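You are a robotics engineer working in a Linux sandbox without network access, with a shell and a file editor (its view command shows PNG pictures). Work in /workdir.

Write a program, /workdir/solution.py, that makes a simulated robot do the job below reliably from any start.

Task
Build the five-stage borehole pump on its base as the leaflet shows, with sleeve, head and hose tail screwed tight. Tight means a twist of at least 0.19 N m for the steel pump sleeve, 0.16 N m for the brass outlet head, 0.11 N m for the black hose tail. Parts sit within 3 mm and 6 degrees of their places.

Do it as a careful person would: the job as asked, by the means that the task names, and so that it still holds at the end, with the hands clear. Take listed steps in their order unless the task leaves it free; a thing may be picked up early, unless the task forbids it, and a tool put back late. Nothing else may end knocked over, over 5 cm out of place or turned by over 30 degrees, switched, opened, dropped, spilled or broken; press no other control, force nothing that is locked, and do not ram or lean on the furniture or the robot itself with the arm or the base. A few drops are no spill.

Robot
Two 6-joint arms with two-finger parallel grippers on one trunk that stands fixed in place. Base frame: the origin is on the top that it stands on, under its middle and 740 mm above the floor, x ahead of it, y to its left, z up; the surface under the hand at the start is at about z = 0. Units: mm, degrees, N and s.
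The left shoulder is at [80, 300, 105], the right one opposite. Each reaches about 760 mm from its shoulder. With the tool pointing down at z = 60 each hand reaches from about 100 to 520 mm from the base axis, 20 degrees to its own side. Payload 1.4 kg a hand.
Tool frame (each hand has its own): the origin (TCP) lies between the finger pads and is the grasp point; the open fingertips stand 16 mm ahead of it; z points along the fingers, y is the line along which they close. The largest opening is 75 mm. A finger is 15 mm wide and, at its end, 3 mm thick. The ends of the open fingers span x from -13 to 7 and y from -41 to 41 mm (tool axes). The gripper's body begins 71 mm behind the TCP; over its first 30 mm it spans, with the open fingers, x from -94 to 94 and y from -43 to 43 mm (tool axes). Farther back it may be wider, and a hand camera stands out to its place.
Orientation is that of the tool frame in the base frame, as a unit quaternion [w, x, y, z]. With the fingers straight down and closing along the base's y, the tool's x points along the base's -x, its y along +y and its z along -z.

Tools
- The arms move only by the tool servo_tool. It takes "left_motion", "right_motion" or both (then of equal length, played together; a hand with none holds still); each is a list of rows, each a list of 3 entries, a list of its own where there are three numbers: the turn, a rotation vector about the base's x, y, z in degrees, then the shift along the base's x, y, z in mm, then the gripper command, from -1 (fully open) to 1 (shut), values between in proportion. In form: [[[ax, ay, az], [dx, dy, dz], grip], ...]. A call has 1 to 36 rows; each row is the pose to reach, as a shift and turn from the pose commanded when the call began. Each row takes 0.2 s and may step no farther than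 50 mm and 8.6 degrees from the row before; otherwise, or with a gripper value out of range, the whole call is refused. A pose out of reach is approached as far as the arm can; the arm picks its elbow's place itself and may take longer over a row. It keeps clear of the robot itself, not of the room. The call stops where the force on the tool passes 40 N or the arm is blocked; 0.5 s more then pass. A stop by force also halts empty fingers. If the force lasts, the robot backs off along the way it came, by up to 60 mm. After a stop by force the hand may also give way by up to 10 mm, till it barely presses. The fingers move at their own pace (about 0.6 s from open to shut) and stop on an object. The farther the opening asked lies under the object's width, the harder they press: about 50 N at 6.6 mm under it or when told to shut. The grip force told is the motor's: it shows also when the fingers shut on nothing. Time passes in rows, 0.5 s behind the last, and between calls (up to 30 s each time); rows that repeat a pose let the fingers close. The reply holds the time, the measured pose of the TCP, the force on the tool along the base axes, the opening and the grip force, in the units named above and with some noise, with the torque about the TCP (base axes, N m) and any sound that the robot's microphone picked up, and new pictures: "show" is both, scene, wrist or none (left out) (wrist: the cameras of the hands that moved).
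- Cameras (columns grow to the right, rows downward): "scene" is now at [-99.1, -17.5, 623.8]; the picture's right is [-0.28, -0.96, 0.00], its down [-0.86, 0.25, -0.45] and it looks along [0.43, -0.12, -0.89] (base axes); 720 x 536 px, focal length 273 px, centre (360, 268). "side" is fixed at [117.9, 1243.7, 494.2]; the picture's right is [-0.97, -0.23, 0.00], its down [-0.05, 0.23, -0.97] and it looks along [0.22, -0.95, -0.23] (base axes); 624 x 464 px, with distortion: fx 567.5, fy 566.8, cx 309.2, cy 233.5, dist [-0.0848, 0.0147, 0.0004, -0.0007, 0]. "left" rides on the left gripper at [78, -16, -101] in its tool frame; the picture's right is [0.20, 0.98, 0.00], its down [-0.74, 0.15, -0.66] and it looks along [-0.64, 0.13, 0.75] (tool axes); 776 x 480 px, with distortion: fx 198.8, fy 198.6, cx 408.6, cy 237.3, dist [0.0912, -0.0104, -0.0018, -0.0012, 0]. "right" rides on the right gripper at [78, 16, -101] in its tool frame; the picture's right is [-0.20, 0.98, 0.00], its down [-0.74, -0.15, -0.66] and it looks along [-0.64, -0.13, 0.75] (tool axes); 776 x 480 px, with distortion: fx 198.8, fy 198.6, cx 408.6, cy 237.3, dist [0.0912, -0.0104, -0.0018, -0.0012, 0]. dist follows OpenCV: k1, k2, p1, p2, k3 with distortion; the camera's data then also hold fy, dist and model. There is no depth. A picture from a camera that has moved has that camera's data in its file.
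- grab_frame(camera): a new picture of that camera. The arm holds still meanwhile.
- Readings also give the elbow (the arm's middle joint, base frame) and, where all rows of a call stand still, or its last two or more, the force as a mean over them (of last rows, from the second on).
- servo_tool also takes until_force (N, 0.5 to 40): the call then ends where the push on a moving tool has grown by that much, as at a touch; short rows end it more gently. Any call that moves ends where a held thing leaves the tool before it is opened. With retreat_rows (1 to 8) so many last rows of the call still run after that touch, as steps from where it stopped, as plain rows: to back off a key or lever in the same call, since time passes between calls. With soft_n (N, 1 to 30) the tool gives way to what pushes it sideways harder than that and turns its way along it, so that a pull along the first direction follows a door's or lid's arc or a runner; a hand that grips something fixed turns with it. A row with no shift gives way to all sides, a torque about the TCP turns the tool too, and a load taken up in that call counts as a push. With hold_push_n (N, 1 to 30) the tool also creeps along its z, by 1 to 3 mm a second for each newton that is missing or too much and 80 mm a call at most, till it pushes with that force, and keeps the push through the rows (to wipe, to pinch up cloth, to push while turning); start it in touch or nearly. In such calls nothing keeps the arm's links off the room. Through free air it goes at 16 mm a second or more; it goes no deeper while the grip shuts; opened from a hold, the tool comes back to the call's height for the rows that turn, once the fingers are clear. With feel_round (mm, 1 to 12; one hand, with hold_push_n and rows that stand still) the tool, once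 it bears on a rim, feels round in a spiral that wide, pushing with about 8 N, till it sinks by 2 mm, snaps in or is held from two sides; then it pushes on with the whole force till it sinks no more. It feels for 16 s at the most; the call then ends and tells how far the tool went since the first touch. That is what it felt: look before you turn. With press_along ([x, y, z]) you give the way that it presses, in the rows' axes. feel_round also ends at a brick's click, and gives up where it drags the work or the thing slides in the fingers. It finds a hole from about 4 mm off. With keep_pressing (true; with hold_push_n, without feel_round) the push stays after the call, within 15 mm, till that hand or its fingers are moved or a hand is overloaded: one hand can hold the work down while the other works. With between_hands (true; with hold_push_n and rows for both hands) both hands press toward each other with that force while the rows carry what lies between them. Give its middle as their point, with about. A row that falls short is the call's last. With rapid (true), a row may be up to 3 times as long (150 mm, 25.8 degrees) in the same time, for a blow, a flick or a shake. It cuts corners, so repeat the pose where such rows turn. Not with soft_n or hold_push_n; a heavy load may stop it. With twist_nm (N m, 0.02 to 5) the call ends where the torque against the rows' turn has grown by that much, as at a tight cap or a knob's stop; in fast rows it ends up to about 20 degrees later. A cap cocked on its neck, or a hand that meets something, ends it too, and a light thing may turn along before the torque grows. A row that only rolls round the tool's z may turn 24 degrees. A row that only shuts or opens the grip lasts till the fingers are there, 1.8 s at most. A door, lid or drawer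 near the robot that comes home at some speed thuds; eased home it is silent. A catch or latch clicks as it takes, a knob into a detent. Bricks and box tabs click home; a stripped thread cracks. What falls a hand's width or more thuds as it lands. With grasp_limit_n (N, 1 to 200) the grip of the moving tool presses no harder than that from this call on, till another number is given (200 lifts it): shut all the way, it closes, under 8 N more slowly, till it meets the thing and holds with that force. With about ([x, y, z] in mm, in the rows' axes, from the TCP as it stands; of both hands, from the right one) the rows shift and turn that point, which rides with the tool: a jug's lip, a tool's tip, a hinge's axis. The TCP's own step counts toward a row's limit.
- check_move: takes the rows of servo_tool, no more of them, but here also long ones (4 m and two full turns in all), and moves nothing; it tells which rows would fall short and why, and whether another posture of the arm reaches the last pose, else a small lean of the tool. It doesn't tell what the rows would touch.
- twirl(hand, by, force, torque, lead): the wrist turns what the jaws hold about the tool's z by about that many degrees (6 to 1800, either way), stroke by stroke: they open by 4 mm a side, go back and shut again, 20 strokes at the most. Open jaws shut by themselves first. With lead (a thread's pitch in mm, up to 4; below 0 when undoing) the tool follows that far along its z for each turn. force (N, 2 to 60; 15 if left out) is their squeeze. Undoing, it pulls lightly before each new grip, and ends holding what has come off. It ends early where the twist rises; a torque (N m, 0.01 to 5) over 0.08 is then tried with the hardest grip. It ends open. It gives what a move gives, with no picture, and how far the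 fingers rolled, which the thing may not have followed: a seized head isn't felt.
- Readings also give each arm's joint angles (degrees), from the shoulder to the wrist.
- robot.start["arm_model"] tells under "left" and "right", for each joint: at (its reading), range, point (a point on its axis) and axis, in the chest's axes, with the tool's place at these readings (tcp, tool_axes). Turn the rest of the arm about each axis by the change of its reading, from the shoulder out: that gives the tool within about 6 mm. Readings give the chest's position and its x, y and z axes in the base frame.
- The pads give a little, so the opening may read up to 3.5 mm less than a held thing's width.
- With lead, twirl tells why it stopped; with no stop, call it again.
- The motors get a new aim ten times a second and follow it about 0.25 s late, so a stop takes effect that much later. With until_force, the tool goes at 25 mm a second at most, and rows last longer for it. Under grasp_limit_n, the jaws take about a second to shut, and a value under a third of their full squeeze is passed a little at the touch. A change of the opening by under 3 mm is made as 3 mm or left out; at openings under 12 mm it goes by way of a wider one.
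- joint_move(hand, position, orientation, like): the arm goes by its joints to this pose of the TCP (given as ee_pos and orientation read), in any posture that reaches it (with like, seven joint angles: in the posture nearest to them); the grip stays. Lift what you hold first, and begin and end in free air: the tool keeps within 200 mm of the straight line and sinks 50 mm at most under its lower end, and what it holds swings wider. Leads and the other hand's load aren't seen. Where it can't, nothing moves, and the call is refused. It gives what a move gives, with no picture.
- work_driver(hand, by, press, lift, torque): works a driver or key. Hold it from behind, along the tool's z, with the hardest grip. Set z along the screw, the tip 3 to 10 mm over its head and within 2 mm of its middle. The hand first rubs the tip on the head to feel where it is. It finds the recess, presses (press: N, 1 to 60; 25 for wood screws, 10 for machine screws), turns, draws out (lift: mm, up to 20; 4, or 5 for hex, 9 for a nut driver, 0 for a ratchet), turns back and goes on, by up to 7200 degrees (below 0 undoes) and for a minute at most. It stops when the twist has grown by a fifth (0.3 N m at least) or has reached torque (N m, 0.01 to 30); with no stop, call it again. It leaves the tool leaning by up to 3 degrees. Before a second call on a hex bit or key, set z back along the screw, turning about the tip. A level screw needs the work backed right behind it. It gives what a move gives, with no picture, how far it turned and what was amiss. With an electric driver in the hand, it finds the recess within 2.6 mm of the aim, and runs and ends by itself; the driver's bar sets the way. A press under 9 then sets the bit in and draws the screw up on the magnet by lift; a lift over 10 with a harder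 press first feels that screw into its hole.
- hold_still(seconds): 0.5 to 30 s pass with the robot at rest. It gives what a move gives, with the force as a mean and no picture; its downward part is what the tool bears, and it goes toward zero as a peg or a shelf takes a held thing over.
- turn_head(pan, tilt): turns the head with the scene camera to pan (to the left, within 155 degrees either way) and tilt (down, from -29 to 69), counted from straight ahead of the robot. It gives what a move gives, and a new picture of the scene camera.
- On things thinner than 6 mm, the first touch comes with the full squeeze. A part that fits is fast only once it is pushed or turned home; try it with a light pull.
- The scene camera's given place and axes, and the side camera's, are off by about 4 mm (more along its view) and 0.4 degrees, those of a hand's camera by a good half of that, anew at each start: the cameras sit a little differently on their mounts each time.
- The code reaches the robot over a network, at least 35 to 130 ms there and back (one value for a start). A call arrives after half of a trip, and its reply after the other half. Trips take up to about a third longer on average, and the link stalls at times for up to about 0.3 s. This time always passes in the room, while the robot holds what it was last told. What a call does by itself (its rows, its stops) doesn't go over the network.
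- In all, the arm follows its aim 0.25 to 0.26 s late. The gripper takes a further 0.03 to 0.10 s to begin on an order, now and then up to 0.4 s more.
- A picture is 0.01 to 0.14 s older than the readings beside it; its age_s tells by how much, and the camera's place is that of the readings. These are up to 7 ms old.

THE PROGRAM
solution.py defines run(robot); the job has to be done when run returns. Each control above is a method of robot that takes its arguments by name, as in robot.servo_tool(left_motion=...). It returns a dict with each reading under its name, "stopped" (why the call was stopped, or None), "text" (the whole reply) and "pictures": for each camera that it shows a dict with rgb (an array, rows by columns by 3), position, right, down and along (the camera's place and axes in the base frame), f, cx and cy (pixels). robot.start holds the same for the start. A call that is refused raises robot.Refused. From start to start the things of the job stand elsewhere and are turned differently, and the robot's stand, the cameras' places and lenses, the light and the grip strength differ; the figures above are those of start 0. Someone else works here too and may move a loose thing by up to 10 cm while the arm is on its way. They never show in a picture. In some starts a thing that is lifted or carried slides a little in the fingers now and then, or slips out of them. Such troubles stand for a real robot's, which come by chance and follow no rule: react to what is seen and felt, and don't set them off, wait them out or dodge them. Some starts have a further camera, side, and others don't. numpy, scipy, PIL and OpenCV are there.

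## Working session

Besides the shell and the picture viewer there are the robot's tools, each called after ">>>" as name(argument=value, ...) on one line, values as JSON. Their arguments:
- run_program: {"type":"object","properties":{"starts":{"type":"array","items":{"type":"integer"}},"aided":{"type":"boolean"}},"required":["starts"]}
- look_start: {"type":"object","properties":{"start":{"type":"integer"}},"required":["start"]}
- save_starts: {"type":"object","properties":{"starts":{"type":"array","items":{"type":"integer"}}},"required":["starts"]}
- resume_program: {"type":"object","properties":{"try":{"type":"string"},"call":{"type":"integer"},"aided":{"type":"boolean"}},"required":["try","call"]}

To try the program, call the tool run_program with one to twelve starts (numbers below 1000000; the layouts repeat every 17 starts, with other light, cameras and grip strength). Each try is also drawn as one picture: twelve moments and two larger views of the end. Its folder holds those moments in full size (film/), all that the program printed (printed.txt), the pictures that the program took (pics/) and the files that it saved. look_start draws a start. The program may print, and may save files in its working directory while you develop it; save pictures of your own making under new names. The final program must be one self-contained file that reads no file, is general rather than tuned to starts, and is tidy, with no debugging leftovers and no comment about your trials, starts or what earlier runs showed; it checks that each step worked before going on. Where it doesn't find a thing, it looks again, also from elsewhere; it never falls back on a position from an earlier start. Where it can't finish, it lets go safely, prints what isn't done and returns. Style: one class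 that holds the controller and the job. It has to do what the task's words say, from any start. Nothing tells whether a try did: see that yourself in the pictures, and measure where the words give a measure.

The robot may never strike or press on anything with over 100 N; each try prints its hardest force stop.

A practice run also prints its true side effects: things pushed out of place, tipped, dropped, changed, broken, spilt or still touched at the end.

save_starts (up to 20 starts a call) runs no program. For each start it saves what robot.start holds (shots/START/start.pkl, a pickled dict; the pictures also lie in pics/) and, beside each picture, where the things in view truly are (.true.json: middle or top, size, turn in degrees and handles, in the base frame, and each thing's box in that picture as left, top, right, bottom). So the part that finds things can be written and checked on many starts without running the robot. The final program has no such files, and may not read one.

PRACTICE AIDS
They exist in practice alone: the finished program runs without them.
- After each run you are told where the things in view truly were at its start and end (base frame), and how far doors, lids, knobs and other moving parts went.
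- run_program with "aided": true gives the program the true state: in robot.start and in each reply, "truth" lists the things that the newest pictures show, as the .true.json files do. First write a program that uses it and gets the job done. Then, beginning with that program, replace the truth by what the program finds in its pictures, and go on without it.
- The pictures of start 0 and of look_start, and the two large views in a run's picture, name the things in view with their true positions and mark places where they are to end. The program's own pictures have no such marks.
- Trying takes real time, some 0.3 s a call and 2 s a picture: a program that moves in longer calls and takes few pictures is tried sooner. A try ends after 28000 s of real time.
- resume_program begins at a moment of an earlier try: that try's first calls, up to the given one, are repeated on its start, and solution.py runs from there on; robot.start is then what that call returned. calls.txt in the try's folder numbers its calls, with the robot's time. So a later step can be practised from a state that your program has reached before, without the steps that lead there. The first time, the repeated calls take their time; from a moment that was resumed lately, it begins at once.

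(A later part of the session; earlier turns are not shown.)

```bash
cd /workdir/dev; (time OMP_NUM_THREADS=1 timeout 500 python3 mock.py 1 0 15 2>&1 | tail -20) ; cat trail.py
```

```text
    return _quantile_unchecked(
        a, q, axis, out, overwrite_input, method, keepdims, weights)
    return _ureduce(a,
                    func=_quantile_ureduce_func,
    ...<5 lines>...
                    overwrite_input=overwrite_input,
                    method=method)
    r = func(a, **kwargs)
    result = _quantile(arr,
                       quantiles=q,
    ...<2 lines>...
                       out=out,
                       weights=wgt)
    slices_having_nans = np.isnan(arr[-1, ...])
                                  ~~~^^^^^^^^^
IndexError: index -1 is out of bounds for axis 0 with size 0

# ======================= practice only =======================
import pickle,time,sys,traceback,copy,os,glob
np.set_printoptions(precision=1,suppress=True,linewidth=220)
KIND={'strainer ring':'strainer','orange stage impeller':'impeller','grey diffuser':'diffuser','white bearing spider':'spider','red check valve':'valve','steel pump sleeve':'sleeve','brass outlet head':'head','black hose tail':'tail'}
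LOG=dict(views=[],finds=[],calls=[],marks=[],first=0)
_find=find
def find(view,model,prior,slack,turns=(np.zeros(3),),tries=4):
    r=_find(view,model,prior,slack,turns,tries)
    if hasattr(view,'no'):
        LOG['finds'].append(dict(view=view.no,frame=view.frame.copy(),hidden=cv2.imencode('.png',view.hidden)[1],model=model,prior=prior.copy(),slack=slack,turns=turns,tries=tries,res=copy.copy(r)))
    return r
class Spy:
    def __init__(s,robot): s.r=robot;s.start=robot.start;s.n=0;s.truth=None;s.clock=robot.start.get('clock',0);s.Refused=robot.Refused
    def __getattr__(s,name):
        def f(**k):
            o=getattr(s.r,name)(**k);s.n+=1;s.last=o;s.clock=o.get('clock',s.clock)
            if o.get('truth') is not None and o.get('pictures'): s.truth=o['truth']
            LOG['calls'].append((name,k,{a:b for a,b in o.items() if a not in('pictures','text')}))
            if o.get('stopped'): print('   STOPPED',s.n,o['stopped'][:110])
            if o.get('heard'): print('   HEARD',s.n,o.get('heard'))
            return o
        return f
class Dev(PumpBuilder):
    def look(s,arm=None):
        v=super().look(arm);v.no=len(LOG['views']);v.cam=arm.name if arm else 'scene'
        LOG['views'].append(dict(png=cv2.imencode('.jpg',v.rgb.astype(np.uint8),[1,97,cv2.IMWRITE_JPEG_SAMPLING_FACTOR,cv2.IMWRITE_JPEG_SAMPLING_FACTOR_444])[1],cam=v.cam,call=s.robot.n,frame=v.frame.copy(),focal=v.focal,centre=v.centre,dist=v.dist,hidden=cv2.imencode('.png',v.hidden)[1],truth=s.robot.truth,built=list(s.built),base=s.base))
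        return v
    def say(s,*a): print(f'[{s.robot.n} {s.robot.clock:.0f}s v{len(LOG["views"])-1} f{len(LOG["finds"])-1}]',*a,flush=True)
    def where(s,arm):
        p=s.part_at(arm) if arm.held else tool_at(arm);R=rot(-UP*s.facing(arm))
        return f"{arm.name[0]} {R@(p[:3,3]-s.base[:3,3])} tilt {np.degrees(R@p[:3,2])[:2] if arm.held else ''} F {R@arm.force} o {arm.opening}"
    def true(s,kind=None,near=30):
        T=[t for t in s.robot.truth or [] if norm(np.array(t['centre'][:2])-s.base[:2,3])<near and (kind is None or KIND.get(t['name'])==kind)]
        return ' '.join(f"TRUE {KIND.get(t['name'],t['name'])[:4]} {t['centre'][:2]} {t['foot_top_z']} y{t['yaw']} t{t['tilt']}" for t in sorted(T,key=lambda t:t['foot_top_z'][1])[-1:])
    def truly(s,kind,spot):
        T=[t for t in s.robot.truth or [] if KIND.get(t['name'])==kind]
        t=min(T,key=lambda t:norm(np.array(t['centre'][:2])-spot[:2]),default=None)
        return t and f"TRUE {t['centre']} y{t['yaw']} t{t['tilt']}"
    def keep(s):
        pickle.dump(({k:v for k,v in s.__dict__.items() if k!='robot'},s.robot.n),open(f'state_{s.robot.n}_{s.robot.clock:.2f}.pkl','wb'))
    def dump(s): pickle.dump(LOG,open('log.pkl','wb'))
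def run(robot):
    sys.stdout=open('out.txt','w',buffering=1)
    if 'arm_model' in robot.start and robot.start.get('clock',0)<1: d=Dev(Spy(robot))
    else:
        d=Dev.__new__(Dev);d.robot=Spy(robot);no=os.getcwd().split('start')[-1].split('_')[0]
        f=min(glob.glob(f'/workdir/runs/*_start{no}/state_*_*.pkl'),key=lambda f:abs(float(f[:-4].split('_')[-1])-robot.start['clock']))
        st,n=pickle.load(open(f,'rb'));d.__dict__.update(st);d.robot.n=LOG['first']=n;print('resumed',f,robot.start['clock'])
    t=time.time();c=time.process_time()
    try: experiment(d) if 'experiment' in globals() else d.build()
    except Exception: print(traceback.format_exc())
    finally: d.dump();print('sim',round(d.robot.clock),'real',round(time.time()-t),'cpu',round(time.process_time()-c))
def traced(name,after=None,before=None):
    f=getattr(PumpBuilder,name)
    def g(s,*a,**k):
        if before: before(s,*a,**k)
        r=f(s,*a,**k)
        if after: after(s,r,*a,**k)
        return r
    setattr(Dev,name,g)
def _advance(s):
    s.keep()
    s.say('=====',len(s.built)-2,s.unscrewed() and 'tighten' or s.remaining()[0][0],'DOUBT'*s.in_doubt,'REVERSED'*bool(s.reversed))
    try: PumpBuilder.advance(s)
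    except RuntimeError as e: s.say('TROUBLE',e);s.dump();raise
Dev.advance=_advance
def _part(p): return f'{p.kind} {middle(p.kind,p.frame).round()} t{tilt_of(p.frame):.0f} b{bearing(p.frame[:3,2]):.0f} s{p.score:.2f}' if p else 'None'
traced('glide',lambda s,r,arm,*a,**k: (not r and s.say('GLIDE FAILED',sys._getframe(2).f_code.co_name), k.get('touching') and getattr(s,'verbose',0) and s.say('    glide',s.where(arm))))
traced('travel',lambda s,r,arm,*a: not r and s.say('TRAVEL FAILED',sys._getframe(2).f_code.co_name))
traced('prepare',lambda s,r: s.say([(len(a.sights),a.offsets.round(1)) for a in s.arms],len(s.parts)))
traced('sight',lambda s,r,arm,*a: arm.held.kind in('head','tail') and s.say('   sight',s.where(arm),s.true(arm.held.kind)))
traced('pick',lambda s,r,way: r or s.say('PICK FAILED',way.arm.opening,'stuck'*way.stuck),lambda s,way: s.say(' pick',way.arm.name[0],f"h{np.degrees(np.arctan2(-way.grip[2,0]*way.end[2,2],-way.grip[2,2]*way.end[2,2])):.0f} c{way.cost:.0f}",_part(way.part)))
traced('locate',lambda s,r,arm,part,slack: (r is None or r.score<.5 or part.kind in s.dropped and slack>5) and s.say('  LOCATE',_part(r),s.truly(part.kind,middle(part.kind,part.frame))))
traced('set_down',lambda s,r,arm,*a: s.say(' SET DOWN',_part(s.parts[-1])))
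traced('survey',lambda s,r,arm=None: arm and s.say(' HAND SURVEY',arm.name,len(s.parts)))
def _enter(s,arm,eyes,rim,depth): s.n0=s.robot.n
traced('enter',lambda s,r,arm,eyes,rim,depth: s.say(f'  enter {r} calls {s.robot.n-s.n0} rim {rim:.1f}',s.where(arm)),_enter)
traced('lower',lambda s,r,arm,seat,*a: r or s.say(f'  LOWER FAILED {seat:.1f}',s.where(arm)))
traced('draw_off',lambda s,r,arm: s.say('  draw_off',r,s.where(arm)))
traced('inspect',lambda s,r,kind,rest,eyes=(): s.say('  inspect' if eyes else '  INSPECT',r and offset(r.frame,s.base@pose(UP*rest))[:5],r and round(r.score,2),s.true(kind)))
traced('stroke',lambda s,r,arm,grip,*a: s.say(f'   stroke {r[0]:.0f} tw {r[1]:.2f}',(tool_at(arm)@inv(grip))[:3,3]-s.base[:3,3]))
traced('take_hold',lambda s,r,arm,grip,level,swing,*a: swing<0 and s.say('   undo hold',(tool_at(arm)@inv(grip))[:3,3]-s.base[:3,3],arm.opening))
traced('screw',lambda s,r,kind: s.say('  screwed',kind,r[0].name,r[1]))
traced('unscrew',lambda s,r,kind: s.say('  unscrewed',s.where(r)))
traced('make_room',lambda s,r,part: s.say(' MAKE ROOM for',_part(part),'by',_part(r and r.part)))
real	2m31.610s
user	2m31.135s
sys	0m0.247s
```

```bash
cd /workdir/dev; cat src/c_arm.py; cat mock.py
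```

```text
# ---------------------------------------------------------------- the arms

FRICTION_LAG = np.array([0.36, 0.06, 0.97, 1.08, 0.75, 0.64])  # degrees that each unloaded joint trails its command
STIFFNESS = np.radians([80, 80, 80, 10, 10, 10]) * 1000  # N mm a degree
PARKED = np.array([-15.0, -45, 100, 55, 90, 0])
PAD = np.array([1.0, 0, 8])  # where the pads take hold, in the tool frame
FULL_OPENING = 75.0

# A finger's outline as the hand's camera sees it: x, thickness, z.
FINGER_EDGE = np.array([(-30.7, 0.6, -16), (-15.2, -0.2, 2.1), (-3.9, -0.2, 14.2), (5.9, 0, 14.7),
                        (6.9, 2.3, 14.3), (7.05, 7.1, -12.8), (7.2, 12.05, -25.3)])
FINGER_KNEE = np.vstack([box([7.2], [0, 7.2], [-13]), box([-31], [0, 7.2], [-16])])
FINGER_BLOCKS = (np.vstack([box([7, -4], [0, 2.5], [14.7]), box([-15], [0], [2]), FINGER_KNEE]),
                 np.vstack([FINGER_KNEE, box([7.5, -45], [0, 24], [-50]), box([7.5, -94], [0, 24], [-62])]))
BODY_BLOCKS = (box([-94, -48, -2], [-68, -23, 23, 68], [-62, -100]), box([-74, -14], [-30, 30], [-100, -150, -200]))


def make_arm(name, start):
    model = start["arm_model"][name]
    chest = pose(start["chest position"], Rotation.from_matrix(np.transpose(start["chest axes"])).as_matrix())
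    real = norm(model["axis"], axis=1) > 0.5
    tool = pose(model["tcp"], Rotation.from_matrix(np.transpose(model["tool_axes"])).as_matrix())
    arm = SimpleNamespace(name=name, real=real, zero=np.array(model["at"])[real], tool=chest @ tool,
                          limits=np.array(model["range"])[real], points=apply(chest, np.array(model["point"])[real]),
                          axes=unit(np.array(model["axis"])[real]) @ chest[:3, :3].T,
                          offsets=np.zeros(6), shift=np.zeros(3), sights=[],
                          local=np.zeros(3), grip=-1.0, held=None)
    read_arm(arm, start)
    arm.aim = arm.joints.copy()
    arm.mount = inv(chain(arm, arm.joints)[0]) @ make_view(start["pictures"][name]).frame
    return arm


def read_arm(arm, reply):
    """Takes the joint angles from the tool's pose, which is told more finely than they are."""
    angles = np.array(reply[arm.name + "_joint angles"])[arm.real]
    axes = Rotation.from_quat(np.roll(reply[arm.name + "_orientation"], -1)).as_matrix()
    exact = solve(arm, pose(reply[arm.name + "_ee_pos"], axes), angles)
    arm.joints = angles if exact is None or abs(exact - angles).max() > 1 else exact
    arm.opening = reply[arm.name + "_opening"]
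    arm.force, arm.moment = np.array(reply[arm.name + "_force"]), np.array(reply[arm.name + "_moment"])


def chain(arm, joints):
    """The tool's frame, and each joint's place and axis, by the arm's own model."""
    frame, places, axes = np.eye(4), [], []
    for point, axis, turn in zip(arm.points, arm.axes, joints - arm.zero):
        places.append(frame[:3, :3] @ point + frame[:3, 3])
        axes.append(frame[:3, :3] @ axis)
        turned = rot(axis * turn)
        frame = frame @ pose(point - turned @ point, turned)
    return frame @ arm.tool, np.array(places), np.array(axes)


def solve(arm, target, joints):
    for _ in range(20):
        tool, places, axes = chain(arm, joints)
        error = np.r_[target[:3, 3] - tool[:3, 3], 200 * cv2.Rodrigues(target[:3, :3] @ tool[:3, :3].T)[0][:, 0]]
        if norm(error) < 0.03:
            return joints
        slopes = np.c_[np.cross(axes, tool[:3, 3] - places), 200 * axes].T
        step = np.degrees(np.linalg.solve(slopes.T @ slopes + 25 * np.eye(6), slopes.T @ error))
        joints = joints + step * min(1, 30 / abs(step).max())
    return None


def tool_at(arm, joints=None):
    """Where the tool truly is at these readings."""
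    return pose(arm.shift + arm.local) @ chain(arm, (arm.joints if joints is None else joints) + arm.offsets)[0]


def joints_for(arm, target, near=None, margin=4.0):
    """The readings at which the tool is truly at the target, or None if it is out of reach."""
    if near is None:
        wrist = apply(target, (-44, 0, -166)) - arm.points[0]
        if not 60 < norm(wrist[:2]) < 600:
            return None
        near = np.array([bearing(wrist) * np.sign(arm.axes[0][2]), 10, 100, 30, 90, 0])
    joints = solve(arm, pose(-arm.shift - arm.local) @ target, near + arm.offsets)
    if joints is None:
        return None
    joints = joints - arm.offsets
    inside = (joints > arm.limits[:, 0] + margin).all() and (joints < arm.limits[:, 1] - margin).all()
    return joints if inside and joints[2] > 20 + margin else None


def command_for(arm, joints, sense):
    """The command that leaves the joints here, after moving in that sense."""
    tool, places, axes = chain(arm, joints)
    lag = FRICTION_LAG + [0, 0.003 * norm((places[4] - places[1])[:2]), 0, 0, 0, 0]
    weight = WEIGHTS.get(arm.held.kind, 0) if arm.held else 0
    return joints + lag * sense + np.cross(axes, tool[:3, 3] - places)[:, 2] * weight / STIFFNESS


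def calibrate(arm):
    """Fits the joints' offsets to where the hand's camera was found to be."""
    def misfit(guess):
        arm.offsets, arm.shift = guess[:6], np.r_[guess[6:], 0]
        errors = [root @ offset(seen, tool_at(arm, joints) @ arm.mount @ anchor)
                  for joints, anchor, seen, root in arm.sights]
        return np.r_[np.concatenate(errors), guess / [1.5, 1.5, 1.5, 4, 4, 4, 10, 10]]

    misfit(least_squares(misfit, np.r_[arm.offsets, arm.shift[:2]], loss="soft_l1", f_scale=2).x)


def hand_blocks(arm, opening):
    """Convex blocks that make up the hand, in the tool frame; the camera and its stalk come last."""
    fingers = [block * [1, side, 1] + [0, side * opening / 2, 0] for block in FINGER_BLOCKS for side in (-1, 1)]
    camera = apply(arm.mount, box([-14, 14], [-14, 14], [-32, 4]))
    stalk = np.vstack([apply(arm.mount, box([-6, 6], [-6, 6], [-20])), box([-20], [-8, 8], [-135, -115])])
    return fingers + list(BODY_BLOCKS) + [camera, stalk]


def link_blocks(arm):
    """Blocks round the arm's foot and links, in the base frame."""
    places = chain(arm, arm.joints + arm.offsets)[1] + arm.shift
    ball = 48 * unit(box([-1, 0, 1], [-1, 0, 1], [-1, 0, 1]))
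    foot = places[0] * [1, 1, 0]
    links = [np.vstack([first + ball, last + ball]) for first, last in zip(places, places[1:])]
    return links + [foot + box([-42, 42], [-105, 105], [0, 20])]


def arm_points(arm, joints, opening):
    """Points on the hand, on what it holds and on the links."""
    tool, places, _ = chain(arm, joints + arm.offsets)
    points = [apply(tool, hand_points(arm, opening))]
    spine = [*np.linspace(places[2], places[3], 4), places[4]]
    points += [place + 45 * np.vstack([np.eye(3), -np.eye(3)]) for place in spine]
    if arm.held:
        points.append(rims(arm.held.kind, tool @ arm.held.frame)[:, ::3].reshape(-1, 3))
    return np.vstack(points) + arm.shift


def filled(block):
    """The block's corners and points between them."""
    return np.vstack([block[:, None] * share + block * (1 - share) for share in (0, 0.25, 0.5)]).reshape(-1, 3)


@lru_cache(None)
def sparse(corners):
    points = filled(np.reshape(corners, (-1, 3)))
    return np.vstack([np.reshape(corners, (-1, 3)), points[np.unique(points // 22, axis=0, return_index=True)[1]]])


def hand_points(arm, opening):
    return np.vstack([sparse(tuple(block.ravel())) for block in hand_blocks(arm, round(opening))])


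def clearance(points, posts):
    """The least gap between the points and upright posts, given as x, y, radius, top."""
    beside = norm(points[:, None, :2] - posts[:, :2], axis=2) - posts[:, 2]
    above = points[:, 2:] - posts[:, 3]
    return np.where((beside > 0) & (above > 0), np.hypot(beside, above), np.maximum(beside, above)).min()


import pickle,json,sys,glob,time
from sol import *
from dbg import KIND
np.set_printoptions(precision=0,suppress=True,linewidth=200)
BY={4:-121,16:-121,6:-70,10:80,15:-221}
class Mock(PumpBuilder):
    def look(s,arm=None): return None
    def check_hold(s,*a): pass
    def search(s,kind): s.park();s.bare=s.bare0.copy()
    def hover(s,way): return True
    def drive(s,paths,*a,**k):
        for arm,p in paths: arm.joints=p[-1]
        return True
    def travel(s,arm,goal): arm.joints=goal;return True
    def glide(s,arm,*t,**k):
        r=super().glide(arm,*t,**k)
        if not r: s.out.append('GLIDE!'+sys._getframe(1).f_code.co_name)
        return r
    def set_jaws(s,arm,o,**k): arm.opening=o or s.w-1.5
    def pick(s,way):
        s.w=way.width;h=np.degrees(np.arctan2(-way.grip[2,0]*way.end[2,2],-way.grip[2,2]*way.end[2,2]))
        s.out.append(f'{way.part.kind[:3]}:{way.arm.name[0]}{h:.0f}/{way.cost:.0f}');return super().pick(way)
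    def set_down(s,arm,*a):
        t=time.process_time();super().set_down(arm,*a);p=s.parts[-1]
        s.out.append(f'>{middle(p.kind,p.frame)[:2]}t{tilt_of(p.frame):.0f}({time.process_time()-t:.0f}s)')
def layout(n,seed=0):
    st=pickle.load(open(f'../shots/{n}/start.pkl','rb'));s=Mock(SimpleNamespace(start=st));s.out=[]
    T={}
    for f in glob.glob(f'../shots/{n}/pics/*.true.json'):
        for t in json.load(open(f))['things']: T[tuple(t['centre'])]=t
    s.base=pose((372,BY.get(n,-20),0));rng=np.random.default_rng(seed+n)
    for t in T.values():
        k=KIND.get(t['name'])
        if k: s.parts.append(SimpleNamespace(kind=k,frame=resting(k,t['centre'],*((90,t['yaw']%180) if k=='sleeve' and t['centre'][2]<40 else ())),score=2))
    s.robot.grab_frame=lambda camera: st;s.robot.Refused=KeyError
    F=np.array(find_furniture(PumpBuilder.look(s))[1]);F=F[(F[:,0]<640)&(F[:,0]>540)&(abs(F[:,1])<400)];x0=np.percentile(F[:,0],30)
    s.furniture=[(x+b,y,25,t) for b,t in((0,50),(15,260)) for x,y in [(x0,s.base[1,3]+d) for d in range(-210,220,14)]+[(805,y) for y in range(-730,730,16)]]
    for a in s.arms: a.joints=PARKED.copy();a.offsets=rng.normal(size=6)*[.7,.7,.7,3,3,3]
    bare=(BENCH[...,0]<545)|(abs(BENCH[...,1]+50)>220)
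    bare=(BENCH[...,0]<x0-30)|(abs(BENCH[...,1]-s.base[1,3]-20)>220)
    s.bare0=s.bare=10*cv2.distanceTransform(np.pad(bare,1).astype(np.uint8),cv2.DIST_L2,5)[1:-1,1:-1]
    return s
def put(s,kind,seat):
    a=s.fetch(kind,seat);a.held=None;a.opening=75;s.built.append((kind,seat))
if __name__=='__main__':
  for n in map(int,sys.argv[2:]):
    s=layout(n,int(sys.argv[1]));t=time.time()
    try:
        for kind,seat in STEPS:
            if not s.loose(kind): s.out.append('-'+kind[:3]);s.built.append((kind,seat));continue
            if kind=='head':
                s.out.append('|FLIP');a=s.fetch(kind,seat);a.held=None
                part=SimpleNamespace(kind=kind,frame=s.base@pose(UP*178.5),score=3);s.take_off(part,seat);s.park()
                a,grip,sw=s.stroke_plan('sleeve',SHAFT_TOP+15-60.5);s.out.append(f'undo {a.name[0]}{sw}')
                a.joints=joints_for(a,s.over_base(a,75,sw)@grip);a.held=SimpleNamespace(kind='sleeve',width=58,frame=squared(inv(grip)));s.w=60
                s.unscrew=lambda k:a;s.turn_sleeve_over();s.built.append(STEPS[11]);put(s,*STEPS[12]);s.out.append('|')
            put(s,kind,seat)
            if kind in THREADS: a,g,sw=s.stroke_plan(kind);s.out.append(f'S{a.name[0]}{sw}')
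    except RuntimeError as e: s.out.append('ERROR '+str(e))
    print(n,round(time.time()-t),*[o for o in s.out if not(o[:3] in('imp','dif','str','spi') and int(o.split('/')[1])<35)],flush=True)
```

```bash
cd /workdir/dev; cat src/d_job.py
```

```text
# ---------------------------------------------------------------- the job

STAGE = 19.0
HEXAGON_TOP = 162.5
# The leaflet's steps: each part, and the height of its foot in the finished pump.
STEPS = ([("strainer", 31.0)]
         + [(kind, SHAFT_FOOT + STAGE * k) for k in range(5) for kind in ("impeller", "diffuser")]
         + [("spider", SHAFT_FOOT + 5 * STAGE), ("sleeve", 60.5), ("head", 180.0), ("valve", 206.5), ("tail", 207.0)])
SEATS = dict(STEPS)

# How each part is held for fitting: the pads' height on it, its width there, and the tool's pitches, best first.
GRIPS = {
    "strainer": (26, 60, (44, 38, 50, 30)),
    "impeller": (18, 16.5, (40, 34, 48, 28)),
    "diffuser": (14, 54, (42, 36, 48, 30)),
    "spider": (11, 54, (40, 34, 48, 28)),
    "sleeve": (62, 60, (60, 70, 80, 90, 100, 110)),
    "head": (22, 60, (44, 38, 52, 32)),
    "valve": (23, 12, (40, 34, 48)),
    "tail": (33, 23, (44, 36, 52)),
}
# The height at which a part that has fallen over is taken by its full width.
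WAISTS = {"strainer": 15, "impeller": 4, "diffuser": 7, "spider": 5, "head": 14, "valve": 4, "tail": 7}
# The pads' heights and pitches at which a sleeve that is hemmed in can be taken by one end.
SLEEVE_ENDS = ((105, 45), (105, 60), (105, 75), (22, 105), (22, 120), (22, 135))
# How each threaded part is turned: the pads' height, its width there, the squeeze (N), the twist asked for (N m).
THREADS = {"sleeve": (108, 60, 32, 0.19), "head": (21.5, 60, 32, 0.16), "tail": (13, 41, 40, 0.11)}
RUNS = {"sleeve": 5.0, "head": 4.0, "tail": 4.0}  # how far each sinks as it is screwed home
THREAD_TURNS = 3.0
HARDEST = 200  # lifts the limit on the squeeze
CLOSE_LOOK = 3.0  # the score of a part that a hand's camera has seen from near by
# Joint moves that lift the hand, as a way round what stands on the bench.
DETOURS = np.array([(0, 0, 0, 0, 0, 0), (0, -7, 0, 0, 0, 0), (0, -15, 0, 0, 0, 0), (0, -25, 20, 0, 0, 0),
                    (0, -28, 0, 0, 0, 0), (0, -45, 25, 0, 0, 0)], float)
SWINGS = (0, 30, -30, 60, -60, 80, -80, 120, -120, 95, -95, 108, -108)  # of the hand, from pointing outward
TRUNK = (0, 0, 55, 700)  # the robot's own, as a post: x, y, radius, top
BENCH = np.mgrid[100:600:10, -520:530:10, 0:1].transpose(1, 2, 3, 0)[:, :, 0].astype(float)


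def hold(pads, pitch):
    """The tool's frame in the frame of the part that it holds."""
    return pose(UP * pads - leaning(pitch) @ PAD, leaning(pitch))


def end_for_end(kind):
    return pose(UP * height(kind), rot([180, 0, 0]))


def squared(frame):
    """A held part's frame in the tool's, with its axis put midway between the pads and parallel to them."""
    axis = unit(frame[:3, 2] * [1, 0, 1])
    return pose(frame[:3, 3] * [1, 0, 1], np.c_[np.cross([0, 1, 0], axis), [0, 1, 0], axis])


def jaws(opening):
    return float(np.clip(1 - 2 * opening / FULL_OPENING, -1, 1))


def fallen(part):
    return part.kind != "sleeve" and tilt_of(part.frame) > 55


def spot_of(part):
    """The place on the bench under the part's middle."""
    return middle(part.kind, part.frame) * [1, 1, 0]


def apart(part, other):
    return norm(spot_of(part) - spot_of(other))


def grounded(part):
    """The part's frame, moved up or down till it touches the bench."""
    return pose(-UP * rims(part.kind, part.frame)[..., 2].min()) @ part.frame


def footprint(part):
    """Upright posts that enclose a loose part."""
    kind = part.kind
    count = 1 + int(np.ceil((height(kind) * norm(part.frame[:2, 2]) - 1) / 26))
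    spots = apply(part.frame, UP * np.linspace(0, height(kind), count)[:, None])
    return [(*spot[:2], radius(kind) + 2, rims(kind, part.frame)[..., 2].max()) for spot in spots]


def off_bench(points, hand):
    """Whether the hand's points, as placed, keep the fingertips and the bulk of the hand off the bench."""
    return points[:, 2].min() > 1 and points[hand[:, 2] < -30, 2].min() > 7


def sits(part, level):
    return abs(part.frame[2, 3] - level) < 2.8 and tilt_of(part.frame) < 4


def fused(measures, frame, slack):
    """The shift and turn from a frame that best agree with some measures of it, each a frame and its weight."""
    weight, pull = np.diag(1 / np.array(slack) ** 2), np.zeros(6)
    for seen, trust in filter(None, measures):
        weight, pull = weight + trust, pull + trust @ offset(seen, frame)
    return np.linalg.solve(weight, pull)


class PumpBuilder:
    def __init__(self, robot):
        self.robot = robot
        self.arms = [make_arm(name, robot.start) for name in ("left", "right")]
        self.base = None
        self.built = list(BARE_BASE)  # what is known to sit on the pump, each with the height of its foot
        self.in_doubt = False  # the next part may be on the pump already
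        self.reversed = False  # the sleeve has proved to be on upside down
        self.top_end = None  # which way the sleeve's top points on the bench, once that is known
        self.parts = []  # the loose parts on the bench
        self.backdrop, self.furniture = None, []  # the fixed things round the bench, in the scene picture and as posts
        self.bare = np.zeros(BENCH.shape[:2])  # how far round each spot the bench shows bare
        self.dropped = set()  # kinds of part that may lie any way up
        self.misses = []  # where a part was expected and not seen
        self.failures = []  # joints from which a grasp failed

    # ------------------------------------------------------------ moving

    def call(self, tool, **arguments):
        try:
            return getattr(self.robot, tool)(**arguments)
        except self.robot.Refused as reason:
            raise RuntimeError(f"the robot refused: {reason}") from reason

    def play(self, commands, **options):
        """Sends each arm its list of joint commands as tool rows. False if the robot stopped early."""
        count = max(len(rows) for _, rows in commands)
        tracks = [np.array([arm.aim] + rows + rows[-1:] * (count - len(rows))) for arm, rows in commands]
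        pieces = np.ones(count, int)
        for (arm, _), track in zip(commands, tracks):
            tools = [chain(arm, joints)[0] for joints in track]
            steps = np.array([offset(last, first) for first, last in zip(tools, tools[1:])])
            need = np.maximum(norm(steps[:, :3], axis=1) / 45, norm(steps[:, 3:], axis=1) / 7.8)
            pieces = np.maximum(pieces, np.ceil(need).astype(int))
        tracks = [np.vstack([np.linspace(*ends, n + 1)[1:] for *ends, n in zip(track, track[1:], pieces)])
                  for track in tracks]
        return all(self.send([(arm, track[first:first + 36]) for (arm, _), track in zip(commands, tracks)], options)
                   for first in range(0, pieces.sum(), 36))

    def send(self, commands, options):
        """Makes one call of the servo, and checks that what the hands held is still there."""
        motions = {}
        for arm, rows in commands:
            steps = [offset(chain(arm, joints)[0], chain(arm, arm.aim)[0]) for joints in rows]
            motions[arm.name + "_motion"] = [[step[3:].tolist(), step[:3].tolist(), arm.grip] for step in steps]
        reply = self.call("servo_tool", **motions, **options)
        for arm in self.arms:
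            read_arm(arm, reply)
        for arm, rows in commands:
            arm.aim = command_for(arm, arm.joints, 0) if reply["stopped"] else rows[-1]
        for arm in self.arms:
            if arm.held and arm.opening < arm.held.width - 4.5:
                self.dropped.add(arm.held.kind)
                self.in_doubt |= self.at_pump(tool_at(arm), 80)
                arm.held = None
                raise RuntimeError("a part slipped out of the fingers")
        return not reply["stopped"]

    def drive(self, paths, pace=32.0, touching=False):
        """Moves arms through joint waypoints at pace mm a row, leading each joint by its friction.

        In free air, what an arm falls short by is learnt as its sag. False if an arm didn't get there.
        """
        commands, senses = [], []
        for arm, path in paths:
            rows, last, reached, sense = [], arm.joints, arm.joints, np.zeros(6)
            for goal in path:
                moves = abs(goal - reached) > 0.15
                sense = np.where(moves, np.sign(goal - reached), sense)
                reached = np.where(moves, goal, reached)
                step = offset(chain(arm, goal)[0], chain(arm, last)[0])
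                count = int(max(norm(step[:3]), 5 * norm(step[3:]), 4 * abs(goal - last).max()) / pace) + 1
                shares = list(np.arange(1, count + 1) / count)
                if goal is path[-1] and pace > 12:
                    shares.insert(-1, 1 - 0.3 / count)
                rows += [command_for(arm, last + (goal - last) * share, sense) for share in shares]
                last = goal
            commands.append((arm, rows + rows[-1:]))
            senses.append(sense)
        done = self.play(commands)
        for (arm, path), sense in zip(paths, senses) if done and not touching else ():
            miss = path[-1] - arm.joints
            if abs(miss).max() > 4:
                arm.aim, done = command_for(arm, arm.joints, 0), False
            else:
                arm.aim = arm.aim - (0.7 * miss - 0.5 * np.clip(miss, -0.35, 0.35)) * (sense != 0)
        return done

    def glide(self, arm, *targets, pace=16.0, touching=False):
        """Takes the tool along straight lines through the targets. False if it can't."""
        path, last, joints = [], tool_at(arm), arm.joints
        for target in targets:
            step = offset(target, last)
            count = int(max(norm(step[:3]) / 25, norm(step[3:]) / 8)) + 1
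            for k in range(1, count + 1):
                joints = joints_for(arm, nudged(last, step * k / count), joints, margin=1.5)
                if joints is None:
                    return False
                path.append(joints)
            last = target
        return self.drive([(arm, path)], pace, touching)

    def set_jaws(self, arm, opening, **options):
        """Eases the joints where they stand and moves the fingers."""
        arm.grip = jaws(opening)
        self.play([(arm, [command_for(arm, arm.joints, 0)] * (5 if options else 3))], **options)

    def posts(self, without=None):
        """Everything that stands on the bench, as upright posts."""
        posts = [TRUNK] + self.furniture
        for x, y, _ in (arm.points[0] + arm.shift for arm in self.arms):
            posts += [(x, y, 62, 165), (x, y - 70, 47, 70), (x, y + 70, 47, 70)]
        if self.base is not None:
            spot = self.base[:2, 3]
            posts += [(x, y, 19, 12) for x, y, _ in apply(self.base, box(*[[-44, -15, 15, 44]] * 2, [0]))]
            posts += [(*spot, 41, 32), (*spot, 33, SHAFT_FOOT)]
            posts += [(*spot, radius(kind) + 1, z + height(kind)) for kind, z in self.built[1:]]
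        return np.array(posts + [post for part in self.parts if part is not without for post in footprint(part)])

    def other(self, arm):
        return self.arms[arm is self.arms[0]]

    def obstacles(self, arm, without=None):
        other = self.other(arm)
        return self.posts(without), cKDTree(arm_points(other, other.joints, FULL_OPENING))

    def room(self, arm, joints, obstacles, opening=None):
        """The least gap round the arm at these joints."""
        points = arm_points(arm, joints, arm.opening if opening is None else opening)
        posts, other = obstacles
        between = other.query(points, distance_upper_bound=90)[0].min()
        return min(clearance(points, posts), points[:, 2].min() + 15, between - 25)

    def route(self, arm, goal):
        """The shortest of a few ways to the goal that keeps clear of everything."""
        obstacles, start = self.obstacles(arm), arm.joints
        enough = min(22, self.room(arm, start, obstacles) - 1, self.room(arm, goal, obstacles) - 1)
        ways = [[start, start + out, goal + back, goal] for out in DETOURS for back in DETOURS]
        ways = [np.clip(way, arm.limits[:, 0] + 1, arm.limits[:, 1] - 1) for way in ways]
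        widest, path = -np.inf, []
        for way in sorted(ways, key=lambda way: norm(np.diff(way, axis=0), axis=1).sum()):
            legs = [(first, last) for first, last in zip(way, way[1:]) if abs(last - first).max() > 0]
            least = np.inf
            for first, last in legs:
                for joints in np.linspace(first, last, int(abs(last - first).max() / 3) + 2)[1:]:
                    least = min(least, self.room(arm, joints, obstacles))
                    if least <= widest:
                        break
            if least > widest:
                widest, path = least, [last for _, last in legs]
            if least >= enough:
                break
        return path or [goal]

    def travel(self, arm, goal):
        """Moves to the goal, going on once more if the arm falls short. False if it doesn't get there."""
        return any(self.drive([(arm, self.route(arm, goal))]) for _ in range(2))

    def park(self, *arms):
        for arm in arms or sorted(self.arms, key=lambda arm: abs(arm.joints - PARKED).max()):
            if abs(arm.joints - PARKED).max() > 4:
                self.travel(arm, PARKED)

    # ------------------------------------------------------------ looking

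    def look(self, arm=None):
        """A new picture of a hand's camera or the scene's, with the robot masked out."""
        name = arm.name if arm else "scene"
        picture = self.call("grab_frame", camera=name)["pictures"][name]
        view = make_view(picture, tool_at(arm) @ arm.mount if arm else None)
        for other in self.arms:
            blocks = [apply(tool_at(other), filled(block)) for block in hand_blocks(other, other.opening)]
            for block in blocks[:-2] if other is arm else blocks + link_blocks(other):
                paint(view.hidden, view, block, 2)
        return view

    def find_fingers(self, arm):
        """Corrects the camera's mount by where it sees the fingers."""
        view = self.look(arm)
        view.frame, view.hidden = arm.mount, 0 * view.hidden
        sides = [strokes(FINGER_EDGE * [1, side, 1] + [0, side * arm.opening / 2, 0], 1.2) for side in (-1, 1)]
        found = find(view, SimpleNamespace(fixed=np.vstack(sides)), np.eye(4), [2.5, 2.5, 2.5, 0.05, 0.05, 0.05])
        if found.score > 0.5:
            arm.mount = inv(found.frame) @ arm.mount

    def facing(self, arm):
        return bearing(self.base[:3, 3] - arm.points[0])

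    def nearest_first(self, spot):
        return sorted(self.arms, key=lambda arm: norm(arm.points[0] - spot))

    def peer(self, arm, spot, back, level, pitch, swing=0, enough=25):
        """Takes the hand to where its camera sees the spot, if it can stand there with enough room."""
        toward, obstacles = bearing(spot - arm.points[0]) + swing, self.obstacles(arm)
        for more in (0, 8, 16):
            axes = rot(UP * toward) @ leaning(pitch + more)
            joints = joints_for(arm, pose(spot - back * heading(toward) + UP * level, axes))
< truncated lines 299-370 >
... part in sorted(found, key=lambda part: -self.belief(part) - (part.kind == "sleeve")):
            free = clearance(spot_of(part)[None], np.array(taken)) > 0.5 * radius(part.kind)
            likely = self.belief(part) > (0.7 if part.kind in self.dropped else 0.9)
            if free and likely and len(self.loose(part.kind)) < needed.count(part.kind):
                self.parts.append(part)
                taken += footprint(part)

    def search(self, kind):
        """Looks for a part from the head and then, till one shows, from the hands."""
        self.park()
        self.survey()
        behind = self.base[:3, 3] + 150 * unit(self.base[:3, 3] + [100, 0, 0])
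        spots = [place for name, place in self.misses[-1:] if name == kind] + [behind]
        for spot in spots + list(box([450, 250], [0, 250, -250, 480, -480], [0])):
            for arm in self.nearest_first(spot)[:1 + (spot is behind)]:
                swings = () if self.loose(kind) else (0, 30, -30, 55, -55)
                if any(self.peer(arm, spot, 140, 200, 12, swing) for swing in swings):
                    self.survey(arm)
                    self.park(arm)

    def locate(self, arm, part, slack):
        """The part as the hand's camera sees it, or None. One that may have fallen is tried in all its lies."""
        view, kind = self.look(arm), part.kind
        tipped = 3 if kind in self.dropped and kind != "sleeve" else 0.5

        def seen(frame):
            askew = slack / 2 if abs(frame[2, 2]) < 0.9 else 0.01
            turns = UP * np.array([-8, -4, 0, 4, 8] if askew > 2.5 else [0])[:, None]
            return find_part(view, kind, frame, [slack, slack, 2, tipped, tipped, askew], turns)

        found = [seen(part.frame)]
        if slack > 5 and not self.at_pump(part.frame) and (kind in self.dropped or found[0].score < 0.5):
            trials = [resting(kind, middle(kind, part.frame), *lie) for lie in lies(kind)]
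            trials.sort(key=lambda frame: -match_map(view, lone(kind), frame, 36).max())
            found += [seen(frame) for k, frame in enumerate(trials) if k < 3 or abs(frame[2, 2]) > 0.99]
        best = max(found, key=lambda result: result.score + 0.03 * (result is found[0]))
        return best if best.score + 0.3 * min(likeness(view, kind, best.frame), 0.8) > 0.6 else None

    # ------------------------------------------------------------ picking up and setting down

    def grasps(self, part, choices):
        """Ways to take the part, each with its cost. choices: (arm, the pads' height, pitch, cost)."""
        kind, posts = part.kind, self.posts(without=part)
        width = 2 * radius(kind) if fallen(part) else GRIPS[kind][1]
        opening = min(width + 20, FULL_OPENING)
        least = 65 if kind in self.dropped and not fallen(part) else 40
        if self.at_pump(part.frame):
            least = max(least, self.top() + 15 - part.frame[2, 3])
        ends = [np.eye(4), end_for_end(kind)][:1 + (kind == "sleeve")]
        if kind == "sleeve" and self.top_end is not None:
            ends = [end for end in ends if (part.frame @ end)[:3, 2] @ self.top_end > -0.3]
        ways = []
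        for arm, pads, pitch, cost in choices:
            hand, obstacles = hand_points(arm, opening), self.obstacles(arm, part)
            for end, spin in product(ends, range(0, 360, 10)):
                grip = end @ spun(spin) @ hold(pads, pitch)
                tool = part.frame @ grip
                points = apply(tool, hand)
                if abs(tool[2, 1]) > 0.6 or not off_bench(points, hand) or clearance(points, posts) < 2:
                    continue
                low = joints_for(arm, tool)
                rise = max(least, rims(kind, part.frame)[..., 2].max() - apply(tool, PAD)[2] + 32)
                high = None if low is None else joints_for(arm, pose(UP * rise) @ tool, low)
                if high is None:
                    continue
                room = min(self.room(arm, joints, obstacles, opening) for joints in (low, high))
                strain = max(abs(low[3]) - 70, 0) + abs(low[4] - 90) / 6 + abs(low[5]) / 10 + max(50 - high[2], 0) / 3
                strain += norm(tool[:2, 3] - arm.points[0][:2]) / 40 + 60 * abs(tool[2, 1]) + 3 * max(16 - room, 0)
                strain += 15 * sum(abs(high - joints).max() < 8 for joints in self.failures)
                if room > 2:
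                    ways.append(SimpleNamespace(arm=arm, part=part, grip=grip, end=end, width=width, opening=opening,
                                                high=high, rise=rise, cost=cost + strain, stuck=False))
        return ways

    def easiest(self, ways):
        """The easiest grasp, with a liking for parts that the pump will be in the way of as it grows."""
        def cost(way):
            beyond = way.part.frame[:2, 3] - self.base[:2, 3]
            return way.cost - 40 * (beyond[0] > 20 and norm(beyond) < 210)

        return min(ways, key=cost, default=None)

    def fitters(self, kind, seat):
        """The holds with which this part can be fitted, each with a cost."""
        low, (pads, _, pitches) = seat + 45 * (kind == "sleeve"), GRIPS[kind]
        poses = [(self.top() + 22, 0), (low, 0)]
        if kind == "impeller":
            poses += list(product((low, self.top()), (-32, 32)))
        choices = []
        for arm, (rank, pitch) in product(self.arms, enumerate(pitches)):
            tools = (self.over_base(arm, *where) @ hold(pads, pitch) for where in poses)
            if all(joints_for(arm, tool) is not None for tool in tools):
                choices.append((arm, pads, pitch, 6 * rank + norm(self.base[:2, 3] - arm.points[0][:2]) / 40))
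        return choices

    def movers(self, part, cost=35):
        """The holds with which this part can at least be moved, or be stood up if it has fallen over."""
        pads, _, pitches = GRIPS[part.kind]
        if fallen(part):
            holds = [(WAISTS[part.kind], side * pitch, pitch) for side in (1, -1) for pitch in range(40, 181, 6)]
        elif part.kind == "sleeve":
            holds = [(pads, pitch, cost) for pitch in pitches] + [(*end, cost + 25) for end in SLEEVE_ENDS]
        else:
            holds = [(pads, pitch, cost) for pitch in (45, 35, 25, 15, 5)]
        return [(arm, *way) for arm in self.arms for way in holds]

    def settle(self, arm, grasp):
        """Brings the open hand the last few millimetres to where it is to grip."""
        for _ in range(4):
            self.glide(arm, grasp, pace=4, touching=True)
            miss = offset(tool_at(arm), grasp)
            if norm(miss[:2]) < 2.5 and abs(miss[2]) < 1.5:
                break

    def hover(self, way):
        """Brings the open hand over the part, by sight. False if the part isn't there or needs another grasp."""
        arm, part = way.arm, way.part
        for slack in (10, 4, 4):
            seen = self.locate(arm, part, slack)
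            if seen is None:
                self.misses.append((part.kind, spot_of(part)))
                return False
            alike = seen.frame[:3, 2] @ part.frame[:3, 2] > 0.9
            tipping = np.cross(part.frame[:3, 2], seen.frame[:3, 2])
            part.frame = pose(seen.frame[:3, 3], rot(np.degrees(tipping)) @ part.frame[:3, :3])
            grasp = part.frame @ way.grip
            above = pose(UP * way.rise) @ grasp
            if not alike or any(joints_for(arm, tool, arm.joints, 1.5) is None for tool in (grasp, above)):
                self.parts.append(SimpleNamespace(kind=part.kind, frame=grounded(seen), score=CLOSE_LOOK))
                return False
            if norm(offset(above, tool_at(arm))[:2]) < 5:
                break
            self.glide(arm, above)
        return True

    def pick(self, way):
        """Takes the part and lifts it. False, with the hand empty and above the part, if that fails."""
        arm, part = way.arm, way.part
        arm.grip = jaws(FULL_OPENING)
        self.failures.append(way.high)
        ready = self.travel(arm, way.high) and self.hover(way)
        self.forget(part)
        if not ready:
            return False
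        grasp = part.frame @ way.grip
        arm.grip = jaws(way.opening)
        self.glide(arm, pose(UP * 18) @ grasp, pose(UP * 8) @ grasp)
        self.settle(arm, grasp)
        self.set_jaws(arm, 0)
        if abs(arm.opening - way.width + 1.5) < 4:
            frame = squared(inv(tool_at(arm)) @ part.frame @ way.end)
            arm.held = SimpleNamespace(kind=part.kind, width=min(arm.opening, way.width - 1), frame=frame)
            self.glide(arm, pose(UP * 15) @ grasp, pace=6, touching=True)
            self.glide(arm, pose(UP * way.rise) @ grasp, touching=self.at_pump(part.frame))
            if tool_at(arm)[2, 3] > grasp[2, 3] + way.rise / 2:
                self.failures.pop()
                return True
            way.stuck = True
        self.misses.append((part.kind, spot_of(part)))
        arm.held = None
        self.set_jaws(arm, FULL_OPENING)
        self.glide(arm, pose(UP * way.rise) @ grasp)
        return False

    def clear_spots(self, holder, takers):
        """Places on the bench with room for the held part, well apart, those handiest for the arms first."""
        kind, spots, posts = holder.held.kind, BENCH.reshape(-1, 3), self.posts()
        gaps = np.minimum((norm(spots[:, None, :2] - posts[:, :2], axis=2) - posts[:, 2]).min(1), self.bare.ravel() + 8)
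        gaps -= max(radius(kind), height(kind) / 2)
        reach = np.min([norm(spots - arm.points[0], axis=1) for arm in takers], 0)
        stretch = np.maximum(norm(spots - holder.points[0], axis=1) - 480, 0)
        order, chosen = np.argsort(abs(reach - 370) / 6 + stretch / 3 - np.minimum(gaps, 60)), []
        for spot in spots[order[gaps[order] > 12]]:
            if all(norm(spot - other) > 35 for other in chosen):
                chosen.append(spot)
                yield spot

    def releases(self, arm, takers):
        """Poses in which the hand can leave its part on the bench, upright ones first, each with how it will lie."""
        kind, obstacles, hand = arm.held.kind, self.obstacles(arm), hand_points(arm, FULL_OPENING)
        sides = [(sign * tilt,) * 2 for tilt in TILTS[kind] for sign in (1, -1)]
        tipping = 0 if kind == "sleeve" else bearing((height(kind) / 2, radius(kind)))
        flops = [(sign * tilt, 0) for tilt in np.arange(10, tipping - 1, 10) for sign in (1, -1)]
        for tilt, rest in [(0, 0)] + flops + sides:
            if not off_bench(apply(resting(kind, (0, 0), tilt) @ inv(arm.held.frame), hand), hand):
                continue
            for spot in islice(self.clear_spots(arm, takers), 120):
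                for swing in SWINGS[::-1] if rest else SWINGS:
                    toward = bearing(spot - arm.points[0]) + swing
                    frame = resting(kind, spot, tilt, toward)
                    low = joints_for(arm, frame @ inv(arm.held.frame), margin=6)
                    if low is None or self.room(arm, low, obstacles, FULL_OPENING) < 12:
                        continue
                    high = joints_for(arm, pose(UP * 50) @ frame @ inv(arm.held.frame), low, margin=6)
                    if high is not None:
                        yield frame, high, SimpleNamespace(kind=kind, frame=resting(kind, spot, rest, toward), score=2)
                        if not rest:
                            break

    def set_down(self, arm, fitters=()):
        """Puts the held part on a clear place of the bench, from where it is easy to go on with it."""
        kind, options, arm.local = arm.held.kind, [], np.zeros(3)
        known = kind == "sleeve" and self.top_end is not None
        for frame, high, part in islice(self.releases(arm, [fitter[0] for fitter in fitters] or [arm]), 30):
            if known:
                self.top_end = part.frame[:3, 2]
            ways = self.grasps(part, fitters if fitters and not fallen(part) else self.movers(part))
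            cost = min((way.cost for way in ways), default=200) + 150 * fallen(part)
            options.append((cost + len(options), frame, high, part))
            if min(option[0] for option in options) < (245 if fallen(part) else 35 if fitters else 60) + len(options):
                break
        if not options:
            raise RuntimeError("there is no room to set a part down")
        _, frame, high, part = min(options, key=lambda option: option[0])
        if known:
            self.top_end = part.frame[:3, 2]
        if not self.travel(arm, high):
            raise RuntimeError("the arm was stopped on its way")
        self.check_hold(arm, self.look(arm), 2.5)
        tool = frame @ inv(arm.held.frame)
        self.glide(arm, pose(UP * 12) @ tool)
        self.glide(arm, pose(UP * -5) @ tool, pace=4, touching=True)
        self.let_go(arm)
        self.glide(arm, pose(UP * 50) @ tool)
        self.parts.append(part)
        self.in_doubt = False

    def make_room(self, part):
        """A grasp of a loose part that keeps the hand from this one, or None. The bench round it is kept free."""
        others, self.parts = [other for other in self.parts if other is not part], [part]
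        ways = self.grasps(part, self.movers(part))
        self.parts += others
        self.bare[norm(BENCH - part.frame[:3, 3], axis=2) < 170] = 0
        for way in sorted(ways, key=lambda way: way.cost)[:12]:
            hand = apply(part.frame @ way.grip, hand_points(way.arm, way.opening))
            for other in (other for other in others if clearance(hand, np.array(footprint(other))) < 3):
                if moves := self.grasps(other, self.movers(other)):
                    return self.easiest(moves)
        return None

    def fetch(self, kind, seat):
        """Gets a part into a hand that can fit it, by way of a better place or lie on the bench if need be."""
        fitters = self.fitters(kind, seat)
        for attempt in range(10):
            self.search(kind)
            wanted = self.loose(kind)
            if not wanted:
                self.in_doubt = True
                raise RuntimeError("it is nowhere to be seen")
            direct = [way for part in wanted if not fallen(part) for way in self.grasps(part, fitters)]
            way = self.easiest(direct)
            if way is None or way.cost > 55:
                relays = [way for part in wanted for way in self.grasps(part, self.movers(part, 50 + 10 * attempt))]
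                way = self.easiest(direct + relays)
            way = way or self.make_room(wanted[0])
            if way is None:
                self.forget(wanted[0])
                self.misses.append((kind, spot_of(wanted[0])))
            elif self.pick(way):
                if any(way is other for other in direct):
                    return way.arm
                self.set_down(way.arm, fitters if way.part.kind == kind else ())
        raise RuntimeError("it can't be picked up")
```

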